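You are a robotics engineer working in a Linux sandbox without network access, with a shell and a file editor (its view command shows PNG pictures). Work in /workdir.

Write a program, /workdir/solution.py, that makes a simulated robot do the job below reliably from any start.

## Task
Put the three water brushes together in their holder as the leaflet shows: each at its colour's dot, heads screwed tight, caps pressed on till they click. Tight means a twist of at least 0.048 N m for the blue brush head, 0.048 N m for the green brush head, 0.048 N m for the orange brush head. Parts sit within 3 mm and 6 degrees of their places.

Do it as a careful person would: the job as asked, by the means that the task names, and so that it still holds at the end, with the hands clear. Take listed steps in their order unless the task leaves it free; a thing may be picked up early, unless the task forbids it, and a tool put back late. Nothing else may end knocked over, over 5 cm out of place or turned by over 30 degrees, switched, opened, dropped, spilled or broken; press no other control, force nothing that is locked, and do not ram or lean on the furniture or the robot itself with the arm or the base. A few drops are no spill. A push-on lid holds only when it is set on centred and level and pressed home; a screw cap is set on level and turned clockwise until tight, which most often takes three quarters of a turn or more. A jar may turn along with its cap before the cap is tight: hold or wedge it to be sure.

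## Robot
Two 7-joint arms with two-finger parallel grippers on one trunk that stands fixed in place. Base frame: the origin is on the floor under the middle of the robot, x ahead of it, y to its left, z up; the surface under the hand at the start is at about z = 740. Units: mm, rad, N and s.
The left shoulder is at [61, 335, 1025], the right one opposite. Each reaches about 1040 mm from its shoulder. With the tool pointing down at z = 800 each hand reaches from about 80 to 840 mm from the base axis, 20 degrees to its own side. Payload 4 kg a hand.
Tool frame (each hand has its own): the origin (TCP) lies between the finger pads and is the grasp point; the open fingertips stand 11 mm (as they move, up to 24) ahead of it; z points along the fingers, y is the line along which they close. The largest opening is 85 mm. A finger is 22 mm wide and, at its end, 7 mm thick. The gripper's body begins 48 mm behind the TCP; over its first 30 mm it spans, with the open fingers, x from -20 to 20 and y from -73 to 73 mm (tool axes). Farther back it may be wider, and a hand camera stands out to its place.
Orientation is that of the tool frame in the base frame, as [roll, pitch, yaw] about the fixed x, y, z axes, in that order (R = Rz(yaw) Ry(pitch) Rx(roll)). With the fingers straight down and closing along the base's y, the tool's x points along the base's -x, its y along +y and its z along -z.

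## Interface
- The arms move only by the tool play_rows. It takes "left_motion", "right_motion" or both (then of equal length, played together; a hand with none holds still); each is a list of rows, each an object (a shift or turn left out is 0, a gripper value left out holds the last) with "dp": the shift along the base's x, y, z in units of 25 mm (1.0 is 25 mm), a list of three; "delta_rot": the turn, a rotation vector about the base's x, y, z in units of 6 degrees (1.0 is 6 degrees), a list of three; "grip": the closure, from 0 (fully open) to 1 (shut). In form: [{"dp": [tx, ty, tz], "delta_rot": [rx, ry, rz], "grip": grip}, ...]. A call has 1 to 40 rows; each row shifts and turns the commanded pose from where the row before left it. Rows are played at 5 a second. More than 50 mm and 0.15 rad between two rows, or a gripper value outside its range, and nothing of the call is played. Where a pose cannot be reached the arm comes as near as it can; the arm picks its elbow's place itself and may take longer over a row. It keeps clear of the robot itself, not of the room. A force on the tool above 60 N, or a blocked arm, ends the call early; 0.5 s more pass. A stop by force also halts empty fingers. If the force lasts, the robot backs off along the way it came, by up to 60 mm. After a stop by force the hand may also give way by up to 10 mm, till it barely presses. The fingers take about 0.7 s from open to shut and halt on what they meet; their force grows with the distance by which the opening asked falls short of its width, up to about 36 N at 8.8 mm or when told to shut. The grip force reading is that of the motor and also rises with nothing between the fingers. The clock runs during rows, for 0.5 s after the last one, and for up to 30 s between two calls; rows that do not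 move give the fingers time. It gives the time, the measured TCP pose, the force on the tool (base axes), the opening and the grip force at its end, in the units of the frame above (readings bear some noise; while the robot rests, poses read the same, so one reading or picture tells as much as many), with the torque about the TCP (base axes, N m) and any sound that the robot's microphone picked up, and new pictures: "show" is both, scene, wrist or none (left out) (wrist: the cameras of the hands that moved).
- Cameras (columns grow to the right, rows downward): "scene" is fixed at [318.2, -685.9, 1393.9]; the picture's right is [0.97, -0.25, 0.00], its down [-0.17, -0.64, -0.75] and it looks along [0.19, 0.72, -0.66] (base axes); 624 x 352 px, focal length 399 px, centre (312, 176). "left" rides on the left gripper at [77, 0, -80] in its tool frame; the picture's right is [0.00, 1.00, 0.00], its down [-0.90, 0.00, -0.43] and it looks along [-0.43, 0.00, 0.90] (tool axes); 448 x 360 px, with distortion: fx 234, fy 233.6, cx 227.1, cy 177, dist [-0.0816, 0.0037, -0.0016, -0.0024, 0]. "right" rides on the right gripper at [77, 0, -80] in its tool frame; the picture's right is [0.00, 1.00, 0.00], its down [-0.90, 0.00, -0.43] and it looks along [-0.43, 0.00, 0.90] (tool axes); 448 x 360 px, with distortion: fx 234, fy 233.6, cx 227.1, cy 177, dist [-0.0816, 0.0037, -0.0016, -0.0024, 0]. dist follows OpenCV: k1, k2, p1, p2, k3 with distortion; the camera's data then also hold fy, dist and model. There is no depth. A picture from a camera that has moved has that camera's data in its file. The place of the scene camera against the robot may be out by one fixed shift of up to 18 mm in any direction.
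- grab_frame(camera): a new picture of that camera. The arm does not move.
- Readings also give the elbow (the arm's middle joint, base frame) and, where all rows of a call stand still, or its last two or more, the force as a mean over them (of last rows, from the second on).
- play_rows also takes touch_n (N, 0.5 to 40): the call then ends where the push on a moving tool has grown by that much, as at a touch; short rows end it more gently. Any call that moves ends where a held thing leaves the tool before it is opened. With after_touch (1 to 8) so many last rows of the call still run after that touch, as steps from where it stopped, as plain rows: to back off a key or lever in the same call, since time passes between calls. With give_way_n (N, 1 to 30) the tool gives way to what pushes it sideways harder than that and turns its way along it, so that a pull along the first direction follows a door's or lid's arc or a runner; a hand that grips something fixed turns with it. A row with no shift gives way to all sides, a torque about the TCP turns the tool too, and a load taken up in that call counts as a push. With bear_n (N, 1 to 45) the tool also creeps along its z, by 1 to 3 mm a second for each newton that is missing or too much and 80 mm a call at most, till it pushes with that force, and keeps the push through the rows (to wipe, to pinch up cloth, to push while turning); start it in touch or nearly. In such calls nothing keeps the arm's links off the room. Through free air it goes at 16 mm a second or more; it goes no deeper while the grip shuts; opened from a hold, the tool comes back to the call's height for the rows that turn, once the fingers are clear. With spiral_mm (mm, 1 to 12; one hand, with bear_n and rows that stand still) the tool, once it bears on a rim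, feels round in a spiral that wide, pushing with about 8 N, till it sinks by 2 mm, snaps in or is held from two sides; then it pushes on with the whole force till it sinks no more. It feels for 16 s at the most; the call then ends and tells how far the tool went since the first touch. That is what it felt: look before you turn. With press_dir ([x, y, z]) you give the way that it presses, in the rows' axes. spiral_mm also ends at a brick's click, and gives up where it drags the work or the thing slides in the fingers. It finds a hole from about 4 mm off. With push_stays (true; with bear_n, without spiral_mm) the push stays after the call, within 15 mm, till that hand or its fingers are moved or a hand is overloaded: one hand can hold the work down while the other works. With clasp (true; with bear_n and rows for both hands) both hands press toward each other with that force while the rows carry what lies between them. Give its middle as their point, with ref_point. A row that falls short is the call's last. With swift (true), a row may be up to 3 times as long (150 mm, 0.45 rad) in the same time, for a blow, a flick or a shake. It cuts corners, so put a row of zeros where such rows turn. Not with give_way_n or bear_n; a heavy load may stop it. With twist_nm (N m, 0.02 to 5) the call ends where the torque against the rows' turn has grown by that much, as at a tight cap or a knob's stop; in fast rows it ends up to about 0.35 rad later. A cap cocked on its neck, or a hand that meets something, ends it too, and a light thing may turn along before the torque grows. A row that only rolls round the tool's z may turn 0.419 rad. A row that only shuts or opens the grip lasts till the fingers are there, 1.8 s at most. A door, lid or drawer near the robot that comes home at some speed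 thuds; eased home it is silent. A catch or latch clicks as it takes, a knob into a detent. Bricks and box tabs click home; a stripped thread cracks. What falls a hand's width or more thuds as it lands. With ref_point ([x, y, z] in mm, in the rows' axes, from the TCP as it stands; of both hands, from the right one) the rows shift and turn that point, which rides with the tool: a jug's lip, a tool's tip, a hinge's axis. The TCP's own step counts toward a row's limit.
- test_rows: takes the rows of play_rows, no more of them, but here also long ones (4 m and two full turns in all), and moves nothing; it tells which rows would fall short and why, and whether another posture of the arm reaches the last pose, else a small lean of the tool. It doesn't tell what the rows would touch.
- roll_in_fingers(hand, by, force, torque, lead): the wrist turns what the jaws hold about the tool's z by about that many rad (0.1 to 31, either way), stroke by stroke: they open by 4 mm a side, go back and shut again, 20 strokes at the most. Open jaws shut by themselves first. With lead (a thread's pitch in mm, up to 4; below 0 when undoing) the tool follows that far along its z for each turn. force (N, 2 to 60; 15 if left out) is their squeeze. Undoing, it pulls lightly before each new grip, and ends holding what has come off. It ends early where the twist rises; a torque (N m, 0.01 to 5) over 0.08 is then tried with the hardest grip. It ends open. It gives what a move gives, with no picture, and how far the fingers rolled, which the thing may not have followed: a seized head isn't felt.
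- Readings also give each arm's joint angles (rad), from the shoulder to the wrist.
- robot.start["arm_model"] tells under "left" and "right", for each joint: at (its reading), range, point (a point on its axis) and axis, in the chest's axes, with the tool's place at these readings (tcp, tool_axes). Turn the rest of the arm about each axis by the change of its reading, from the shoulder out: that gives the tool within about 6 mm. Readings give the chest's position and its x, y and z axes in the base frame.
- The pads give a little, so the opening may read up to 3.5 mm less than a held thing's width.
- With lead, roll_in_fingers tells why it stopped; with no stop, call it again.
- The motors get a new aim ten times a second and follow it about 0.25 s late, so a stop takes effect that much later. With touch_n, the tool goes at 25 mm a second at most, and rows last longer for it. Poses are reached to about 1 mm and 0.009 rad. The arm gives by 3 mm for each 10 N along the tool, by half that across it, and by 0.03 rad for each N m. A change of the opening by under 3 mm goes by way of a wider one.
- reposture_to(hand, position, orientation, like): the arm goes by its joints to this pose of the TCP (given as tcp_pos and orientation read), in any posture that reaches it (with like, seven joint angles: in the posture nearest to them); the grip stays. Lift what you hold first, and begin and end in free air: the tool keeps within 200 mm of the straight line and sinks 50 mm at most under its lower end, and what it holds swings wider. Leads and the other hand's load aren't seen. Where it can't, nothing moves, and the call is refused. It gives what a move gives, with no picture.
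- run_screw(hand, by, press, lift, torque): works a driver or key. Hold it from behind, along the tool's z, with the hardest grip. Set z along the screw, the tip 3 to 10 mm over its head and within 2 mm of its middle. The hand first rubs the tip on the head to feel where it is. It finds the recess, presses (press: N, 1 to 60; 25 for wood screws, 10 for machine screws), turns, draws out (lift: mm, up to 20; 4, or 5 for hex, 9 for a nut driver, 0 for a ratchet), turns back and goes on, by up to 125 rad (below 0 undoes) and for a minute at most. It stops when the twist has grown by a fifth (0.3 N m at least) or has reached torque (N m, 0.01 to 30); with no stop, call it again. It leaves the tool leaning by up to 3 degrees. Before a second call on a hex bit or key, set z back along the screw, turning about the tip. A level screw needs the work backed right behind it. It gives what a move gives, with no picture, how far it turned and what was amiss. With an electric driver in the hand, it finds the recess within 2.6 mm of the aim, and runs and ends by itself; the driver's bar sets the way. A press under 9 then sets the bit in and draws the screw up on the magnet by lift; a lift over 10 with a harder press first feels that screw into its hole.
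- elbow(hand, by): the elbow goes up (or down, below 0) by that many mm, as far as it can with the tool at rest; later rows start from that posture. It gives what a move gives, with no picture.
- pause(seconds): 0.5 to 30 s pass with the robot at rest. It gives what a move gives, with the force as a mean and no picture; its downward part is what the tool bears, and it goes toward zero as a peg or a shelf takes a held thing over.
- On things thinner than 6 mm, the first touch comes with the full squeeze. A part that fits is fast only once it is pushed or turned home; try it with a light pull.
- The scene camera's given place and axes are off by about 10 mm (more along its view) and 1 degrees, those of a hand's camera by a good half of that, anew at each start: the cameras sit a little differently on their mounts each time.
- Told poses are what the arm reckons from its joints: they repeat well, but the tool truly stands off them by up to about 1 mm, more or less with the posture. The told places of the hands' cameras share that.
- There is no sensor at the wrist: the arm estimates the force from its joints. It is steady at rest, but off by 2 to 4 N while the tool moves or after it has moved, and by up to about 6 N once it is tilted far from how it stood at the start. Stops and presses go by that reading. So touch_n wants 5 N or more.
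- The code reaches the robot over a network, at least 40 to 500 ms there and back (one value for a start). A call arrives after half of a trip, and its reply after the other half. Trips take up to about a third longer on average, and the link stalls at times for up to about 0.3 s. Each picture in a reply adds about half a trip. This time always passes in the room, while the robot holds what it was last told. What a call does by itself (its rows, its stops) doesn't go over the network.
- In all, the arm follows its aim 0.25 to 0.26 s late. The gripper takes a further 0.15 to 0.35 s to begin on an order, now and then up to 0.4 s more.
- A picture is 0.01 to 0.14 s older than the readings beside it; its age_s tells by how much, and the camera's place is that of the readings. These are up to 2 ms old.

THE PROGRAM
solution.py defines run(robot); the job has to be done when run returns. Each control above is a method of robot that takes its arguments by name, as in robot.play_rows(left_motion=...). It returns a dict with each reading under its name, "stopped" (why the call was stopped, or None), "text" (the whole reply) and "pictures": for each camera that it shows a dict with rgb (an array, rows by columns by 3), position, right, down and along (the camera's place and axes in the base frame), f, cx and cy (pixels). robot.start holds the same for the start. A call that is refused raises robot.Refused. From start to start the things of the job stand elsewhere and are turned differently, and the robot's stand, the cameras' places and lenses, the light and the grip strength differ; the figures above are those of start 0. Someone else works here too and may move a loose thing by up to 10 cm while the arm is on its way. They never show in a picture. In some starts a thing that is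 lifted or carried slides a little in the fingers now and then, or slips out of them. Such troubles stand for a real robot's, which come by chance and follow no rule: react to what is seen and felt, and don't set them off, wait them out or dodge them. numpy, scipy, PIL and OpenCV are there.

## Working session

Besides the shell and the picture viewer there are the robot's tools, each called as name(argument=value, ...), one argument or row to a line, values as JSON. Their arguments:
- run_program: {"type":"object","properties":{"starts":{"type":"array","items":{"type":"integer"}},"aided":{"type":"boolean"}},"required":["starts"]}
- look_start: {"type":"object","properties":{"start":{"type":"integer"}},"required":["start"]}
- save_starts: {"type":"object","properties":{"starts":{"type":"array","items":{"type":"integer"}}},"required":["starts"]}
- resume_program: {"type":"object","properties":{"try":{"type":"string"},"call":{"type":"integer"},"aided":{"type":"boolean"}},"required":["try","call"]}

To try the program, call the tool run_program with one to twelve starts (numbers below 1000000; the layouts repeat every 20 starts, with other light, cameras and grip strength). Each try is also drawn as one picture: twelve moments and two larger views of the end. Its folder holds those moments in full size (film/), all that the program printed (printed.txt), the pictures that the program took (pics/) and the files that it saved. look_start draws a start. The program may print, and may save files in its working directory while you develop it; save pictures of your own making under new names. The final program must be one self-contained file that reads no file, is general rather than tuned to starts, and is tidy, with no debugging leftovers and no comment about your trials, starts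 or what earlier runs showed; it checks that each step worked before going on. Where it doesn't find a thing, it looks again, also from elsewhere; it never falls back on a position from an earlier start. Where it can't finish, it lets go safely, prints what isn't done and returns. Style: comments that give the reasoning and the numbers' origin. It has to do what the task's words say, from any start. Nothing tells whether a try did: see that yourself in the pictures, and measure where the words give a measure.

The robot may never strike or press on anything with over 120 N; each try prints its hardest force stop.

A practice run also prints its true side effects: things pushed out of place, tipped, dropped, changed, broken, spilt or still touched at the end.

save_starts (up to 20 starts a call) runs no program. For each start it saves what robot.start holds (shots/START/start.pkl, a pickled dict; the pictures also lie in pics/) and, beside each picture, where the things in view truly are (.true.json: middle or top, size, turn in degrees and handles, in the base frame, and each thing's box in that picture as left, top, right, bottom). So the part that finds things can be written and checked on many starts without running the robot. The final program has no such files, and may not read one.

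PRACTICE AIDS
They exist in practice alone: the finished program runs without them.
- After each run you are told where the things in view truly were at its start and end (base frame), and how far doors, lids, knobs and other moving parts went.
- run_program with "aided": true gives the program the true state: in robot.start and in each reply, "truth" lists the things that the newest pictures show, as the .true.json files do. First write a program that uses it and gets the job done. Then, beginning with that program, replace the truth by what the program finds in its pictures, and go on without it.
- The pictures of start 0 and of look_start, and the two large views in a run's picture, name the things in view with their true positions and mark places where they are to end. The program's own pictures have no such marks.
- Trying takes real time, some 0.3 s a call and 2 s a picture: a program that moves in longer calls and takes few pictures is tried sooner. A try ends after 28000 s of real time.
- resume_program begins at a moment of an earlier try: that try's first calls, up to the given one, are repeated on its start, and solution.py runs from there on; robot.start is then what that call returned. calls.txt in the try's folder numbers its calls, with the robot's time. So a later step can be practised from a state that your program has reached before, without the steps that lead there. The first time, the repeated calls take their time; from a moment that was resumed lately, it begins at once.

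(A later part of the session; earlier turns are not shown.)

```bash
cd /workdir; cat src/50_job.py
```

```text
# ---------------------------------------------------------------------------- the job

# Wrist roll, tilt and distance of the views that show how a camera sits: rolling tells its
# sideways place on the hand, tilting its place along the fingers. The last three are spares.
CALIBRATION = ((140, -30, 160), (140, 10, 200), (60, 0, 160), (-30, 0, 190), (-120, -20, 170),
               (-70, 0, 200), (20, 10, 200), (100, -15, 180))
# Spots (in the holder's frame) to look at when searching; a view spans about 400 x 250 mm.
SEARCH_SPOTS = [(x, y) for x in (-110.0, 50.0) for y in (-540.0, -350.0, -190.0, 0.0, 190.0, 350.0, 500.0)]
PARKING = {"left": 440.0, "right": -540.0}     # from the holder: past the board, but short of the wall
FIRST_LOOK = {"barrel": (-30.0, 250.0), "head": (-30.0, -270.0), "cap": (-30.0, -270.0)}
# By how much the height at which a part is first felt may differ from that at which it rests loose.
# A miss is felt higher by 26 mm for a barrel, by 3 mm for a head and by 10 mm or more for a cap.
LEEWAY = {"barrel": 7.0, "head": 1.7, "cap": 4.5}
SLIDE = {"barrel": 4.5, "head": 2.5, "cap": 2.5}     # the fingers sag by 3 mm when they lie level
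# Aims along and across the camera's view; one picture tells the place along it less well.
AIMS = ((0.0, 0.0), (1.6, 0.0), (-1.6, 0.0), (0.0, 1.5), (0.0, -1.5), (3.2, 0.0), (-3.2, 0.0))
TIGHT_NM = 0.1            # twice the 0.048 N m that is asked for
THREAD_PITCH = 2.0
HOLE_PLAY = 13.0          # degrees that a barrel turns in its hole before it wedges
TRIES = 10                # for each step of the job


class Job:
    def __init__(self, robot):
        self.robot, self.scene = robot, Scene()
        self.arms = [Arm(robot, name, self.scene) for name in HANDS]
        self.busy = None         # the arm at work; the other one is parked
        self.views = []          # pictures taken since anything was last seen to move
        self.given_up = set()    # parts that a whole search did not turn up, or that will not fasten

    # ------------------------------------------------------------------------ getting ready

    def find_holder(self):
        """A first pose of the holder, from the start's pictures or else from high over the table."""
        def pictures():
            yield from (self.robot.start["pictures"][name] for name in (*HANDS, "scene"))
            for arm, (x, y) in itertools.product(self.arms, ((400.0, 180.0), (560.0, 180.0), (480.0, 380.0))):
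                arm.follow([arm.near(np.array([x, arm.side * y, 1080.0, arm.side * 20.0, 0.0]))])
                yield from (self.robot.grab_frame(camera=name)["pictures"][name] for name in (arm.name, "scene"))

        for picture in pictures():
            found = spot_holder(View(picture, Lens(), None, None), TABLE_Z + BOARD_THICK + HOLDER_HIGH)
            if found:
                self.scene.slot = found[1]
                return self.scene.move_holder(found[0])
        raise Trouble("the holder was not found")

    def park(self, arm):
        """High and to its own side, where the other arm has the whole board free."""
        if arm is self.busy and arm.is_wound():
            arm.unwind()
        y = np.clip(self.scene.holder.p[1] + PARKING[arm.name], -500.0, 500.0)
        point = np.array([380.0, y, self.scene.holder.p[2] + 260.0])
        rolls = np.clip(arm.roll, -110.0, 110.0), 0.0
        if not any(arm.travel(np.r_[point, arm.yaw_for(point, roll), 0.0]) for roll in rolls):
            arm.unwind()
            raise Trouble(f"the {arm.name} arm found no way out")

    def use(self, arm):
        """Each arm reckons its place up to 1 mm off, so each goes by its own view of the holder."""
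        if arm is not self.busy:
            self.park(next(other for other in self.arms if other is not arm))
            self.busy = arm
            if arm.holder is not None:
                self.scene.move_holder(arm.holder)
        if arm.is_wound():
            arm.unwind()

    def peer(self, arm, point, yaw, tilt, far):
        """A view of the point from that far, a little above the picture's middle; or None."""
        stance = placing([15.0, 0.0, far + CAMERA[2]], point, yaw, tilt)
        if arm.posture(stance)[0] < 1:
            gap, height = self.scene.hand_gaps([tool_at(stance)], FULL_OPENING)
            if gap > HAND_GAP and height > 30 and arm.travel(stance, FULL_OPENING):
                return arm.look()
        return None

    def learn_camera(self, arm):
        self.use(arm)
        holder, sense = self.scene.holder, np.sign(arm.roll) or 1.0
        views, evidence = [], []
        for roll, tilt, far in CALIBRATION:
            view = self.peer(arm, holder.p, arm.yaw_for(holder.p, sense * roll), tilt, far)
            found = view and spot_holder(view, holder.p[2])
            if found and not views:
                learn_cast(view, found[0])
                found = spot_holder(view, holder.p[2])
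            if found:
                views.append(view)
                evidence.append(found[2])
            if len(views) >= 5:
                fitted, worst = calibrate(views, evidence, holder)
                if worst < 1.5:
                    self.scene.move_holder(fitted)
                    arm.holder = self.scene.holder
                    return
        raise Trouble(f"the {arm.name} camera's views of the holder do not agree")

    # ------------------------------------------------------------------------ finding parts

    def missing(self):
        return [part for part in self.scene.parts if part.pose is None and part not in self.given_up]

    def recognise(self, parts):
        for part in parts:
            if part.pose is None and self.views:
                part.pose = self.scene.search(part, self.views[-4:])

    def look(self, arm):
        """A view; loose parts near by that it shows to be gone are forgotten, and sought in it."""
        view = arm.look()
        gone = [part for part in self.scene.parts
                if part.pose is not None and not part.done and not (arm.load and arm.load.part is part)
                and np.linalg.norm(part.pose.p - view.camera.p) < 300
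                and Sight(self.scene, view, part).has(part.pose) is False]
        for part in gone:
            part.lose()
        if gone:
            self.views = [view]
            self.recognise(gone)
        return view

    def find(self, parts):
        """Look over the table, outward from where the parts should be, until all are found.

        Two views from different sides come first, since one may mistake standing for lying.
        """
        holder, first = self.scene.holder, parts[0]
        near = np.array(FIRST_LOOK[first.kind] if first.last_seen is None else holder.local(first.last_seen)[:2])
        near = np.clip(near, (-200.0, -560.0), (100.0, 500.0))
        spots = sorted(SEARCH_SPOTS, key=lambda s: np.linalg.norm(s - near) + 150.0 * (s[1] * near[1] < 0))
        for count, (x, y) in enumerate([near] + spots + spots):
            point = holder.at([x, y, -HOLDER_HIGH])
            arm = self.busy if abs(y) < 120 else self.arms[0 if y > 0 else 1]
            if arm.holder is None:
                continue
            self.use(arm)
            # The wrist swings to and fro between the views, so that each comes from a new side.
            rolls = (np.sign(arm.roll) or 1.0) * np.array([60, 130, 0] if abs(arm.roll) > 95 else [130, 60, 0])
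            for roll in rolls * (1 if count <= len(spots) else -1):
                view = self.peer(arm, point, arm.yaw_for(point, roll), -12.0, 250.0)
                if view:
                    self.views.append(view)
                    break
            if count > 0:
                self.recognise(parts)
            if all(part.pose is not None for part in parts):
                return
        self.given_up.update(part for part in parts if part.pose is None)

    def check_mouth(self, cap):
        """Look along a lying cap from both ends to see which one is open."""
        middle, yaw = cap.pose.along(MIDDLE["cap"]), heading(cap.pose.axis)
        self.use(min(self.arms, key=lambda arm: np.linalg.norm(arm.shoulder - middle) + 150 * (arm is not self.busy)))
        views = []
        for end in (0.0, 180.0):
            for aside, tilt in itertools.product((0.0, 25.0, -25.0), (-25.0, -12.0)):
                view = self.peer(self.busy, middle, yaw + end + aside, tilt, 170.0)
                if view:
                    views.append(view)
                    self.confirm(cap, view)
                    break
        if mouth_sign([Sight(self.scene, view, cap) for view in views], cap.pose) < 0:
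            cap.pose = end_for_end("cap", cap.pose)

    def confirm(self, part, view):
        """Refine a loose part's pose in a close view, or find that it is not there."""
        if part.pose is not None:
            sights = [Sight(self.scene, view, part)]
            pose = self.scene.refit(sights, part.pose)
            if match(sights, pose) > max(SURE - 0.1, self.scene.rival_match(sights, pose) - 0.05):
                part.pose = pose
                if (part.kind == "barrel" and not is_standing(pose) and neck_sign(sights, pose) < -0.5
                        or part.kind == "cap" and is_standing(pose) and mouth_sign(sights, pose) < 0):
                    part.pose = end_for_end(part.kind, pose)
                    raise Trouble(f"the {part.name} is the other way round")
                return
        part.lose()
        self.views = [view]
        raise Trouble(f"the {part.name} is not where it was")

    # ------------------------------------------------------------------------ handling parts

    def approach(self, plan, part):
        """Bring the fingers down to the part, with a look from above and one from close by."""
        arm = plan.arm
        if not arm.travel(lifted(plan.grip, HOVER), plan.opening, beyond=HOVER):
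            raise Trouble(f"no way to the {part.name} was found")

        def grip_after_a_look():
            self.confirm(part, self.look(arm))
            grip = arm.near(moved_along(plan.grip, plan.pose, part.pose))
            if (np.linalg.norm(part.pose.p - plan.pose.p) > 9
                    or self.scene.hand_gaps([tool_at(grip)], plan.opening, part)[0] < 0):
                raise Trouble(f"the way to the {part.name} has changed")
            return grip

        grip = grip_after_a_look()
        arm.centre(lifted(grip, HOVER))
        arm.feel(lifted(grip, 4.0), pace=5.0)
        grip = grip_after_a_look()
        arm.feel(grip)
        if arm.stance[2] > grip[2] + 2.5:
            raise Trouble(f"the fingers met something beside the {part.name}")
        arm.centre(np.r_[grip[:2], arm.stance[2], grip[3:]])

    def shove(self, plan, part):
        """Push the part toward the camera's side; where it comes to rest is then looked for."""
        arm = plan.arm
        push = np.linalg.norm(plan.goal - plan.grip) * unit(arm.tool.R[:, 0] * [1, 1, 0])
        arm.feel(arm.stance + np.r_[push, 0.0, 0.0])
        part.pose, self.views = part.pose.shifted(push), []
        part.lose()
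        arm.rise(HOVER)

    def take(self, plan, part):
        """Shut the fingers on the part; the opening tells whether they have it."""
        arm, kind = plan.arm, part.kind
        arm.set_opening(0.0)
        # The pads give, so that a part may read up to 3.5 mm narrower than it is.
        if not -3.5 < arm.opening - WIDTH[kind] < 1.5:
            arm.set_opening(plan.opening)
            raise Trouble(f"the fingers did not close on the {part.name}")
        arm.load = load = Load(part, arm.tool)
        part.pose, self.views = arm.tool * load.held, []
        load.width = arm.opening

    def check_load(self, arm):
        """A view that shows the load still sitting as it was taken."""
        view, part = self.look(arm), arm.load.part
        offset = Sight(self.scene, view, part, held=True).foot_offset(part.pose)
        if abs(offset or 0.0) > SLIDE[part.kind] or abs(arm.opening - arm.load.width) > 1:
            raise Trouble(f"the {part.name} has slid in the fingers")
        return view

    def let_go(self, arm):
        arm.load, self.views = None, []
        arm.set_opening(OPENINGS[0])

    def put_down(self, arm, purposes):
        """Set the load on a free spot by touch, from high enough for one that has slid."""
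        part = arm.load.part
        for purpose in purposes:
            for _, goal in goals(arm, arm.load, purpose, self.arms, arm.stance[3]):
                if arm.travel(lifted(goal, HOVER), beyond=HOVER + 5.0):
                    arm.feel(lifted(goal, -5.0))
                    part.pose = self.scene.rested(part.kind, tool_at(goal) * arm.load.held)
                    self.let_go(arm)
                    arm.rise(HOVER)
                    return
        raise Trouble(f"no place was found to put the {part.name} down")

    def seat_in_view(self, part, view):
        """The part's seat, with its place taken afresh from the holder or the part below."""
        scene = self.scene
        if part.kind == "barrel":
            holder, _, shares = fit_holder(view, scene.holder, scene.slot, scene.filled())
            if (shares > 0.5).sum() < 2:
                raise Trouble("the holder is not where it was")
            return holder * Pose([0.0, scene.slot[part.colour], SEAT["barrel"]])
        below = scene.below(part)
        sights, seat = [Sight(scene, view, below)], scene.seat(below.kind, below.colour)
        pose = max((fit_part(sights, seat, STANDING_SPREAD, (reach, 3, 2)) for reach in (3, 5, 7)),
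                   key=lambda pose: match(sights, pose))
        if match(sights, pose) < 0.4 or np.linalg.norm(pose.p - seat.p) > 5:
            if sights[0].has(seat) is False:
                below.lose()
                raise Trouble(f"the {below.name} is not where it was put")
            pose = seat
        return pose.raised(SEAT[part.kind] - SEAT[below.kind])

    def has_caught(self, arm, seat):
        """Whether a head that seemed to miss is on the thread after all, having slid in the fingers.

        It is lifted by less than the hole is deep. If it has caught, the barrel comes along and
        shows its colour where its white neck stood; both are then set back.
        """
        touch = arm.stance
        arm.rise(HOLE_DEEP - 6.0)
        view, neck = arm.look(), seat.at(8.0 * UP + 2.0 * RING)
        caught = view.sample(view.maps[arm.load.part.colour], view.project(neck)).mean() > 0.6
        if caught:
            arm.feel(lifted(touch, -3.0))
        return caught

    def set_on(self, arm):
        """Carry the load over its seat and lower it till it is felt to be in; gives whether it clicked."""
        load, part, kind = arm.load, arm.load.part, arm.load.part.kind
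        over, near = ENTRY[kind] + LOAD_GAP + 2.0, ENTRY[kind] + 5.0
        goal = next((goal for _, goal in goals(arm, load, "mount", self.arms, arm.stance[3])
                     if arm.travel(lifted(goal, over), beyond=over)), None)
        if goal is None:
            raise Trouble(f"no way to the seat of the {part.name} was found")
        for aim in AIMS:
            seat = self.seat_in_view(part, self.check_load(arm))
            goal = placing(load.held.p, seat.p + about_z(goal[3]) @ [*aim, 0.0], *goal[3:])
            arm.feel(lifted(goal, near), pace=5.0)
            arm.centre(np.r_[goal[:2], arm.stance[2], goal[3:]])
            clicked = arm.feel(lifted(goal, LOOSE[kind] - LEEWAY[kind] - 2.0))
            if (abs(part.pose.p[2] - seat.p[2] - LOOSE[kind]) < LEEWAY[kind]
                    or kind == "cap" and clicked or kind == "head" and self.has_caught(arm, seat)):
                part.pose = seat.raised(LOOSE[kind])
                return clicked
            arm.rise(goal[2] + over - arm.stance[2])
        raise Trouble(f"the {part.name} does not go onto its seat")

    def screw(self, arm):
        """Screw the head down and tight; gives whether it is.

        The barrel turns along until it wedges in its hole, so both are turned back afterwards.
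        """
        part, arm.load = arm.load.part, None
        gap = part.pose.p[2] - self.scene.seat("head", part.colour).p[2]
        for _ in range(4):
            reply = arm.read(self.robot.roll_in_fingers(hand=arm.name, by=22.0, force=15.0, torque=TIGHT_NM,
                                                        lead=THREAD_PITCH))
            gap -= reply["fingers rolled"] / (2 * np.pi) * THREAD_PITCH
            arm.set_opening(WIDTH["head"] - 5.0)
            if "rose to the torque" in reply["text"] and gap < LEEWAY["head"]:
                arm.follow([arm.stance + [0.0, 0.0, 0.0, HOLE_PLAY, 0.0]])
                return True
        return False

    def press(self, arm):
        """Press the cap until it is heard to click, which takes about 10 N; gives whether it did."""
        return any(has_click(arm.play([{}] * 8, bear_n=force)) for force in (18.0, 25.0, 32.0))

    def mount(self, arm):
        """Put the load on its seat and fasten it. Once on, it is not pulled off: the brush would follow."""
        part = arm.load.part
        clicked = not self.scene.on_seat(part) and self.set_on(arm)
        fast = {"barrel": lambda: True, "head": lambda: self.screw(arm),
                "cap": lambda: clicked or self.press(arm)}[part.kind]()
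        self.let_go(arm)
        part.pose, part.done = self.scene.seat(part.kind, part.colour), fast
        if not fast:
            self.given_up.add(part)
        arm.rise(ENTRY[part.kind] + 15.0)
        if Sight(self.scene, arm.look(), part).has(part.pose) is False:
            part.lose()
            raise Trouble(f"the {part.name} did not stay on its seat")

    # ------------------------------------------------------------------------ the whole job

    def recover(self):
        """After trouble, put down what is held and free the fingers."""
        arm = self.busy
        if arm and arm.load and not self.scene.on_seat(arm.load.part):
            self.put_down(arm, ("stand", "lay"))
        elif arm and 3 < arm.opening < OPENINGS[1] - 2:
            self.let_go(arm)

    def advance(self, part):
        """One step that brings the part nearer to its seat."""
        if self.missing():
            self.find(self.missing())
        if part.pose is None:
            raise Trouble(f"the {part.name} was not found")
        if part.kind == "barrel" and self.scene.on_seat(part):
            part.done = True
            return
        if part.kind == "cap" and not is_standing(part.pose):
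            self.check_mouth(part)
        for plan in plans(part, self.arms, self.busy):
            self.use(plan.arm)
            if plan_works(plan, part):
                self.approach(plan, part)
                if plan.purpose == "shove":
                    return self.shove(plan, part)
                self.take(plan, part)
                if plan.purpose == "mount":
                    self.mount(plan.arm)
                else:
                    self.put_down(plan.arm, [plan.purpose])
                return
        # The part may have been misread, or the arm may be wound up; both are begun afresh.
        part.lose()
        self.views = []
        self.busy.unwind()
        raise Trouble(f"no grip on the {part.name} was found")

    def persist(self, step, thing, finished):
        """Repeat a step until it is finished; what led to trouble is avoided the next time."""
        for arm in self.arms:
            arm.setbacks = []
        troubles = 0
        for _ in range(TRIES):
            if finished():
                return
            try:
                self.recover()
                if troubles == 2 and self.scene.filled():      # brushes may have been knocked
                    self.inspect()
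                step(thing)
            except (Trouble, self.robot.Refused) as trouble:
                print(f"Trying again: {trouble}.")
                troubles += 1
                if self.busy and self.busy.aim is not None:
                    self.busy.setbacks.append(self.busy.aim)

    def is_due(self, part):
        return not part.done and part not in self.given_up and (part.kind == "barrel" or self.scene.below(part).done)

    def inspect(self):
        """Look at the brushes from the side; a part that does not show on its seat is to be done again.

        Every clearance is reckoned from the holder, so the job ends if three views all miss that.
        """
        scene = self.scene
        middle, yaw = scene.holder.p + 70.0 * UP, heading(scene.holder.R[:, 0])
        views = (self.peer(self.busy, middle, yaw + 180.0 + aside, tilt, 220.0)
                 for aside, tilt in itertools.product((0.0, 25.0, -25.0, 180.0), (-25.0, -10.0)))
        for count, view in enumerate(filter(None, views), 1):
            dots = [view.sample(view.maps[colour], view.project(scene.holder.at([DOT_X, y, 0.0] + 2.5 * RING))).mean()
                    for colour, y in scene.slot.items()]
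            if np.median(dots) > 0.5:          # a dot, or the brush that hides it, has its colour there
                for part in scene.parts:
                    if part.done and Sight(scene, view, part).has(part.pose) is False:
                        part.lose()
                return
            if count == 3:
                raise Halt("the holder has left its place")

    def assemble(self):
        self.find_holder()
        for arm, kinds in zip(self.arms, (KINDS[:1], KINDS[1:])):
            self.persist(self.learn_camera, arm, lambda: arm.holder)
            if not arm.holder:
                raise Trouble(f"the {arm.name} camera's place is not known")
            parts = [part for part in self.scene.parts if part.kind in kinds]
            self.persist(self.find, parts, lambda: not set(parts) & set(self.missing()))
        for _ in range(2):          # a second round makes up for what the first one left
            for part in self.scene.parts:
                self.persist(self.advance, part, lambda: not self.is_due(part))
            self.recover()
            self.inspect()
            if all(part.done for part in self.scene.parts):
                return
            self.given_up.clear()

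    def withdraw(self):
        """Leave nothing in the fingers, and the hand well over the work."""
        arm = self.busy
        if arm:
            try:
                self.recover()
            finally:
                if arm.load:
                    arm.feel(np.r_[arm.stance[:2], TABLE_Z, arm.stance[3:]])
                    self.let_go(arm)
                arm.rise(max(0.0, self.scene.holder.p[2] + 190.0 - arm.stance[2]))


def run(robot):
    job = Job(robot)
    for step in (job.assemble, job.withdraw):
        try:
            step()
        except (Halt, Trouble, robot.Refused) as trouble:
            print(f"Stopped: {trouble}.")
    undone = [part.name for part in job.scene.parts if not part.done]
    print(f"Not done: {', '.join(undone)}." if undone else "All three brushes are put together.")
```

```bash
cd /workdir; cat src/10_head.py src/25_scene.py
```

```text
"""Put three water brushes together in their holder, in the leaflet's order: barrels, heads, caps.

Each hand first finds how its camera truly sits, by looking at the holder from several sides.
Parts are then found by fitting their outlines to the pictures, looked at again just before each
grip and each placing, and set home by touch. Whenever a check fails, the part is put down or
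looked for anew and the step is planned afresh from what the cameras show.

Units are mm, degrees (unless named otherwise), N and s, in the robot's base frame.
"""
import collections
import contextlib
import copy
import itertools

import cv2
import numpy as np
from scipy.optimize import least_squares
from scipy.spatial.distance import cdist
from scipy.spatial.transform import Rotation

HANDS = ("left", "right")
KINDS = ("barrel", "head", "cap")
COLOURS = ("orange", "green", "blue")
UP = np.array([0.0, 0.0, 1.0])

# The set's measures, as pictures of it give them. The holder's frame has its origin in the
# middle of its top, y along the row of holes and the dots on the -x side.
TABLE_Z = 740.0          # from the robot's description; only a first guess
BOARD_THICK = 18.0
HOLDER_HIGH = 34.0
HOLDER_HALF = (28.0, 90.0)
SLOTS = (-60.0, 0.0, 60.0)
HOLE_HALF = (7.1, 8.6)
HOLE_DEEP = 26.0
DOT_X, DOT_R = -18.0, 5.5
BOARD_X, BOARD_Y = (-190.0, 140.0), (-380.0, 380.0)
PEGS = [(x, y) for x in (-70.0, 30.0) for y in (-170.0, -240.0, -310.0)]
BRACKETS = [(x * i, y * j) for x, y in ((33.0, 80.0), (33.0, 95.0), (18.0, 95.0))
            for i in (-1, 1) for j in (-1, 1)]
PEG_HIGH = 16.0          # the brackets that hold the holder's corners are as high
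WALL_Y = 605.0           # a wall ends the table on the left

# Each part as convex pieces, each piece as rings of (height over the foot, radius). The last
# piece of a barrel (its neck) and of a head (its bristles) is white, not coloured.
SHAPE = {
    "barrel": [[(0, 6.5), (2, 8), (88, 8), (90, 7)], [(90, 4.4), (99, 4.4)]],
    "head": [[(0, 7.5), (18, 7.5)], [(18, 5.2), (24, 5.2), (36, 2.6)], [(36, 2.6), (42, 2.6), (52, 0.3)]],
    "cap": [[(0, 7), (41, 7), (42, 6)]],
}
COLOURED = {"barrel": 1, "head": 2, "cap": 1}            # how many of the pieces are coloured
MIDDLE = {"barrel": 45.0, "head": 14.0, "cap": 21.0}     # of the coloured pieces, over the foot
LENGTH = {"barrel": 99.0, "head": 52.0, "cap": 42.0}
WIDTH = {"barrel": 16.0, "head": 15.0, "cap": 14.0}
LYING_AXIS = {"barrel": 6.5, "head": 7.5, "cap": 7.0}    # height of the axis when it lies
# A finished part's foot over the holder's top: each sits on the shoulder of the one below.
SEAT = {"barrel": -HOLE_DEEP, "head": -HOLE_DEEP + 90.0, "cap": -HOLE_DEEP + 90.0 + 18.0}
# How far over its seat a part rests until it is fastened: a head's thread begins 3 mm below the
# neck's rim, a cap stops 1.5 mm short of its snap.
LOOSE = {"barrel": 0.0, "head": 6.0, "cap": 1.5}


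class Trouble(Exception):
    """A step did not come out as planned, so the job has to look again."""


class Halt(Exception):
    """Going on would do harm."""


def unit(v):
    return v / np.maximum(np.linalg.norm(v, axis=-1, keepdims=True), 1e-9)


def turn(rotvec):
    return Rotation.from_rotvec(rotvec).as_matrix()


def about_y(deg):
    c, s = np.cos(np.radians(deg)), np.sin(np.radians(deg))
    return np.array([[c, 0.0, s], [0.0, 1.0, 0.0], [-s, 0.0, c]])


def about_z(deg):
    c, s = np.cos(np.radians(deg)), np.sin(np.radians(deg))
    return np.array([[c, -s, 0.0], [s, c, 0.0], [0.0, 0.0, 1.0]])


def heading(v):
    return float(np.degrees(np.arctan2(v[1], v[0])))


def wrap(deg):
    return (deg + 180.0) % 360.0 - 180.0


def angle_between(a, b):
    return float(np.degrees(np.arccos(np.clip(unit(a) @ unit(b), -1.0, 1.0))))


class Pose:
    """A frame: origin p and axes R (as columns). For a part, p is its foot and z its axis."""

    def __init__(self, p, R=None):
        self.p = np.array(p, float)
        self.R = np.eye(3) if R is None else np.array(R, float)

    @property
    def axis(self):
        return self.R[:, 2]

    @property
    def lean(self):
        return angle_between(self.axis, UP)

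    def at(self, local):
        return np.asarray(local, float) @ self.R.T + self.p

    def along(self, heights):
        """Points on the z axis."""
        return self.p + np.multiply.outer(np.asarray(heights, float), self.axis)

    def local(self, points):
        return (np.asarray(points, float) - self.p) @ self.R

    def __mul__(self, other):
        return Pose(self.at(other.p), self.R @ other.R)

    def inverse(self):
        return Pose(-self.R.T @ self.p, self.R.T)

    def shifted(self, by):
        return Pose(self.p + by, self.R)

    def raised(self, by):
        return self.shifted(by * UP)

    def nudged(self, step, pivot=(0.0, 0.0, 0.0)):
        """Shifted by step[:3] and turned by step[3:] (rad) about a pivot, all in its own axes."""
        rot = turn(step[3:])
        return self * Pose(step[:3] + pivot - rot @ pivot, rot)


# ---------------------------------------------------------------------------- the gripper

DOWN = np.diag([-1.0, 1.0, -1.0])
FULL_OPENING = 85.0
FINGERTIP = 24.0         # ahead of the TCP, with the fingers nearly shut
PAD_HALF = 11.0
CAMERA = (77.0, 0.0, -80.0)


def tool_pose(p, yaw, tilt=0.0):
    """The fingers always close level. A tilt above 0 lifts the camera's side of the hand."""
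    return Pose(p, about_z(yaw) @ about_y(tilt) @ DOWN)


def yaw_and_tilt(tool):
    yaw = heading(tool.R[:, 1]) - 90.0
    x, _, z = about_z(-yaw) @ tool.axis
    return yaw, float(np.degrees(np.arctan2(-x, -z)))


def gripper_boxes(opening):
    """The hand as boxes (low and high corner) in the tool's frame; the first eight are fingers.

    The tips draw back on an arc as they open, to 11 mm at the full opening. What the fingers
    sweep in closing on a part counts as hand too, or they might take a second thing with it.
    """
    half, tip = opening / 2, FINGERTIP - (opening - 12.0) ** 2 / 410.0
    core = WIDTH["barrel"] / 2
    one_side = [(PAD_HALF, half, half + 8, tip - 16, tip), (14, half, half + 17, -14, tip - 16),
                (20, half, half + 28, -32, -14), (20, half, min(half + 41, 73), -48, -32),
                (PAD_HALF, core, half, -14, FINGERTIP), (20, core, half, -48, -14)]
    boxes = [np.sort([(-x, side * inner, back), (x, side * outer, front)], axis=0)
             for x, inner, outer, back, front in one_side for side in (-1, 1)]
    return np.array(boxes + [((-20, -73, -78), (20, 73, -48)),          # knuckles and palm
                             ((-45, -30, -350), (45, 30, -78)),         # round body and wrist,
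                             ((-30, -45, -350), (30, 45, -78)),         # as two boxes
                             ((40, -17, -130), (103, 17, -70)),         # camera on its stalk
                             ((30, -47, -178), (80, 47, -140)),         # housing above it
                             ((-60, -18, -130), (-40, 18, -80))], float)  # plug opposite


def box_corners(boxes):
    pick = np.array(list(itertools.product((0, 1), repeat=3)))
    return boxes[:, pick, np.arange(3)]


# ---------------------------------------------------------------------------- the scene

SURE = 0.7      # outline match that tells a part; a head taken for a cap gets about half
NEAR = 420.0    # from farther off, a part is under 8 px wide
# How far a fit may shift (mm) and turn (rad) a part, in the part's own axes.
STANDING_SPREAD = (6.0, 6.0, 0.05, 0.001, 0.001, 1e-4)
LYING_SPREAD = (0.05, 6.0, 6.0, 0.2, 0.001, 1e-4)
FREE_SPREAD = (10.0, 10.0, 10.0, 0.4, 0.4, 1e-4)


def lying(middle, yaw, kind):
    """A lying part whose coloured middle is at `middle`; its x points down."""
    axes = about_z(yaw) @ about_y(90)
    return Pose(middle - MIDDLE[kind] * axes[:, 2], axes)


def is_standing(pose):
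    return abs(pose.lean - 90) > 60


def upright(kind, pose):
    """A standing part's pose as if it stood on its foot; a cap looks the same either way."""
    return end_for_end(kind, pose) if pose.lean > 90 else pose


def beads(kind, pose):
    """A part as a row of balls, each as (x, y, z, radius)."""
    heights = np.linspace(4.0, LENGTH[kind] - 4.0, int(LENGTH[kind] / 8))
    rings = np.vstack(SHAPE[kind])
    return np.c_[pose.along(heights), np.interp(heights, rings[:, 0], rings[:, 1]) + 0.5]


def rim_points(xs, ys, z):
    x, y = (np.arange(low, high + 1, 6.0) for low, high in (xs, ys))
    return ([(a, b, z, 0.0) for a in x for b in ys] + [(a, b, z, 0.0) for a in xs for b in y])


# Edges and small things that a box of the hand could meet between its corners. The edges count
# from 4 mm down, because fingertips may pass close over them.
FIXED_BEADS = np.array(
    rim_points(BOARD_X, BOARD_Y, -HOLDER_HIGH - 4.0)
    + rim_points(*((-half, half) for half in HOLDER_HALF), -4.0)
    + [(x, y, z - HOLDER_HIGH, 5.0) for x, y in PEGS + BRACKETS for z in (4.0, PEG_HIGH - 4.0)])


class Scene:
    """Where the holder and the parts are believed to be, and what the hands must keep clear of."""

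    def __init__(self):
        self.holder = self.slot = None
        self.parts = [Part(kind, colour) for kind in KINDS for colour in COLOURS]

    def part(self, kind, colour):
        return self.parts[KINDS.index(kind) * len(COLOURS) + COLOURS.index(colour)]

    def seat(self, kind, colour):
        return self.holder * Pose([0.0, self.slot[colour], SEAT[kind]])

    def below(self, part):
        """The part that a head or a cap goes on."""
        return self.part(KINDS[KINDS.index(part.kind) - 1], part.colour)

    def on_seat(self, part):
        """Whether the part is on its seat already, fastened or not."""
        x, y, z = self.seat(part.kind, part.colour).local(part.pose.p)
        return part.pose.lean < 5 and np.hypot(x, y) < 5 and abs(z) < 10

    def filled(self):
        return [colour for colour in COLOURS if self.part("barrel", colour).done]

    def move_holder(self, pose):
        """Take a new reckoning of the holder's pose, level; the parts' places go with it."""
        pose = Pose(pose.p, about_z(heading(pose.R[:, 0])))
        for part in self.parts:
            if part.done:
                part.pose = pose * self.holder.inverse() * part.pose
            elif part.pose is not None:
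                part.pose = part.pose.shifted(pose.p - self.holder.p)
        self.holder = pose

    def level(self, points):
        """The height of the table, the board or the holder under each point."""
        x, y, _ = np.moveaxis(self.holder.local(points), -1, 0)
        board = (x > BOARD_X[0]) & (x < BOARD_X[1]) & (y > BOARD_Y[0]) & (y < BOARD_Y[1])
        holder = (np.abs(x) < HOLDER_HALF[0]) & (np.abs(y) < HOLDER_HALF[1])
        return self.holder.p[2] - HOLDER_HIGH * ~holder - BOARD_THICK * ~board

    def over_backdrop(self, points):
        """Each point's height over what stands behind the board, or over the wall.

        The baskets begin 10 mm behind the board, with rims a little above the holder's top; the
        leaflet, 420 mm wide, leans back from 60 mm behind it, up to 215 mm above the holder's top.
        """
        x, y, z = np.moveaxis(self.holder.local(points), -1, 0)
        back = x - BOARD_X[1]
        baskets = np.where(back > 10.0, np.minimum(13.0 + 0.6 * (back - 10.0), 70.0), -1000.0)
        leaflet = np.where(np.abs(y) < 230.0, np.minimum(-52.0 + 2.2 * (back - 50.0), 225.0), -1000.0)
        return z - np.where(y > WALL_Y, 1000.0, np.maximum(baskets, leaflet))

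    def behind_wood(self, eye, points):
        """Which points the holder or the board hides from the eye."""
        start, ray = self.holder.local(eye), (points - eye) @ self.holder.R + 1e-9
        hidden = np.zeros(len(points), bool)
        for low, high in (((-HOLDER_HALF[0], -HOLDER_HALF[1], -60), (*HOLDER_HALF, 0.0)),
                          ((BOARD_X[0], BOARD_Y[0], -60), (BOARD_X[1], BOARD_Y[1], -HOLDER_HIGH))):
            near, far = np.sort([(low - start) / ray, (high - start) / ray], axis=0)
            enters = near.max(axis=1)
            # Up to 3 mm of wood in the way is put down to error, so that feet still show.
            hidden |= (enters < far.min(axis=1)) & ((1 - enters) * np.linalg.norm(ray, axis=1) > 3.0)
        return hidden

    def obstacles(self, skip):
        fixed = np.c_[self.holder.at(FIXED_BEADS[:, :3]), FIXED_BEADS[:, 3]]
        return np.vstack([fixed] + [beads(part.kind, part.pose) for part in self.parts
                                    if part is not skip and part.pose is not None])

    def around(self, part):
        """The obstacles but for the part itself and, if it stands, the peg or the brush under it."""
        balls = self.obstacles(part)
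        if part and is_standing(part.pose):
            return balls[np.linalg.norm(balls[:, :2] - part.pose.p[:2], axis=1) > 7]
        return balls

    def hand_gaps(self, tools, opening, skip=None):
        """The hand's least gap to things, and its least height over the level, at these poses."""
        boxes, balls = gripper_boxes(opening), self.around(skip)
        corners = box_corners(boxes).reshape(-1, 3)
        gap = height = 100.0
        for tool in tools:
            points = tool.at(corners)
            height = min(height, (points[:, 2] - self.level(points)).min())
            gap = min(gap, self.over_backdrop(points).min())
            near = balls[np.all((balls[:, :3] > points.min(0) - 40) & (balls[:, :3] < points.max(0) + 40), 1)]
            if len(near):
                local = tool.local(near[:, :3])[:, None]
                outside = np.maximum(boxes[:, 0] - local, local - boxes[:, 1]).clip(0)
                gap = min(gap, (np.linalg.norm(outside, axis=2).min(axis=1) - near[:, 3]).min())
        return gap, height

    def part_gaps(self, part, poses):
        """The same for a part at these poses."""
        own = np.vstack([beads(part.kind, pose) for pose in poses])
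        balls = self.obstacles(part)
        gaps = cdist(own[:, :3], balls[:, :3]) - own[:, 3:] - balls[:, 3]
        return (min(gaps.min(), self.over_backdrop(own[:, :3]).min()),
                (own[:, 2] - own[:, 3] - self.level(own[:, :3])).min())

    def in_view(self, part, eye):
        """Whether both ends of the part's coloured body would show to a camera at `eye`."""
        ends = part.pose.along(np.array([0.2, 1.8]) * MIDDLE[part.kind])
        rays, balls = np.linspace(ends, eye, 25).reshape(-1, 3), self.around(part)
        return not self.behind_wood(eye, ends).any() and (cdist(rays, balls[:, :3]) - balls[:, 3]).min() > 3

    def free_spots(self, part, room, cost=lambda spot: 0.0):
        """Points on the board with that much room all round; the near and cheap ones come first."""
        spots = self.holder.at([(x, y, -HOLDER_HIGH) for x in range(-150, 71, 20) for y in range(-340, 341, 20)])
        spots = spots[cdist(spots[:, :2], self.obstacles(part)[:, :2]).min(axis=1) > room]
        chosen = []
        for spot in sorted(spots, key=lambda spot: np.linalg.norm(spot[:2] - part.pose.p[:2]) / 500 + cost(spot)):
            if all(np.linalg.norm(spot - other) > 70 for other in chosen):
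                chosen.append(spot)
        return chosen

    def rested(self, kind, pose):
        """The pose set down exactly, if it nearly stands or lies on a level; else as it is."""
        middle = pose.along(MIDDLE[kind])
        if pose.lean < 4 and abs(pose.p[2] - self.level(pose.p)) < 3:
            return Pose([*pose.p[:2], self.level(pose.p)], about_z(heading(pose.R[:, 0])))
        height = self.level(middle) + LYING_AXIS[kind]
        if abs(pose.lean - 90) < 4 and abs(middle[2] - height) < 3:
            return lying(np.r_[middle[:2], height], heading(pose.axis), kind)
        return pose

    def refit(self, sights, pose):
        """The pose fitted with its height and lean kept, which one picture is enough for."""
        pose = self.rested(sights[0].kind, pose)
        return fit_part(sights, pose, STANDING_SPREAD if is_standing(pose) else LYING_SPREAD)

    def guesses(self, colour, sights):
        """Poses, standing or lying on each level, that would make a blob of the part's colour."""
        kind, top = sights[0].kind, self.holder.p[2]
        for sight in sights:
            view = sight.view
            for blob in view.blobs(colour, 30):
                blob = blob[sight.hidden[np.int32(blob[:, 1]), np.int32(blob[:, 0])] == 0]
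                if len(blob) < 30:
                    continue
                for level in (top - HOLDER_HIGH - BOARD_THICK, top - HOLDER_HIGH, top):
                    foot = view.on_level(blob[::2], level + MIDDLE[kind]).mean(axis=0) - MIDDLE[kind] * UP
                    spots = view.on_level(blob[::2], level + LYING_AXIS[kind])
                    middle = spots.mean(axis=0)
                    yaw = heading(np.linalg.eigh(np.cov(spots[:, :2].T))[1][:, 1])
                    if self.may_rest(foot, level):
                        yield Pose(foot, self.holder.R)
                    if self.may_rest(middle, level):
                        yield lying(middle, yaw, kind)
                        if kind == "head":
                            yield lying(middle, yaw + 180, kind)
        for place in COLOURS if kind == "barrel" else [colour]:
            yield from (self.seat(kind, place).raised(height) for height in {0.0, LOOSE[kind]})

    def may_rest(self, point, level):
        """Whether that level is at hand there, on the part of the table that is not built over."""
        x, y, _ = self.holder.local(point)
        around = point + 4.0 * np.array([(1, 1, 0), (1, -1, 0), (-1, 1, 0), (-1, -1, 0)])
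        return -230 < x < 205 and abs(y) < 650 and np.any(np.abs(self.level(around) - level) < 1)

    def best_fits(self, sights, guesses):
        """The most promising of the guesses, fitted, each with its match; the best comes first."""
        tried = []
        for guess in sorted(guesses, key=lambda pose: -match(sights, pose, slack=1.0)):
            if len(tried) < 8 and not any(
                    np.linalg.norm(guess.p - t.p) < 8 and angle_between(guess.axis, t.axis) < 15 for t in tried):
                tried.append(guess)
        fits = [self.refit(sights, guess) for guess in tried]
        return sorted(((pose, match(sights, pose)) for pose in fits), key=lambda fit: -fit[1])

    def rival_match(self, sights, pose):
        """How well a head would match in a cap's place, or a cap in a head's.

        In one view, what seems to lie may as well stand, a little nearer along the same ray.
        """
        kind = sights[0].kind
        if kind == "barrel":
            return 0.0
        other, middle = "cap" if kind == "head" else "head", pose.along(MIDDLE[kind])
        if is_standing(pose):
            guesses = [upright(kind, pose)]
        else:
            guesses = [lying(middle, heading(sign * pose.axis), other) for sign in (1, -1)]
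            for sight in sights:
                on_ray = sight.view.on_level(sight.view.project(middle), self.level(middle) + MIDDLE[other])
                guesses.append(Pose(on_ray - MIDDLE[other] * UP, self.holder.R))
        return self.best_fits([sight.taken_for(other) for sight in sights], guesses)[0][1]

    def search(self, part, views):
        """Look for a part anywhere in the pictures; gives its pose or None."""
        sights = [Sight(self, view, part) for view in views]

        def showing(pose):
            return sum(sight.share(pose) > 0.6 and np.linalg.norm(pose.p - sight.view.camera.p) < NEAR
                       for sight in sights)

        def holds(pose, least):
            score = match(sights, pose)
            return score >= least and score > self.rival_match(sights, pose)

        fits = [pose for pose, _ in self.best_fits(sights, self.guesses(part.colour, sights)) if showing(pose)]
        # A part that leans on something has all its freedoms, so it takes two views and a closer match.
        leaning = (fit_part(sights, pose, FREE_SPREAD, (12, 7, 3, 2))
                   for pose in fits[:4] if not is_standing(pose) and showing(pose) > 1)
        pose = next((pose for pose in fits if holds(pose, SURE)), None) or next(
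            (pose for pose in leaning if self.part_gaps(part, [pose])[1] > -4 and holds(pose, SURE + 0.1)), None)
        if pose is not None and part.kind == "barrel" and not is_standing(pose) and neck_sign(sights, pose) < 0:
            return end_for_end(part.kind, pose)
        return pose
```

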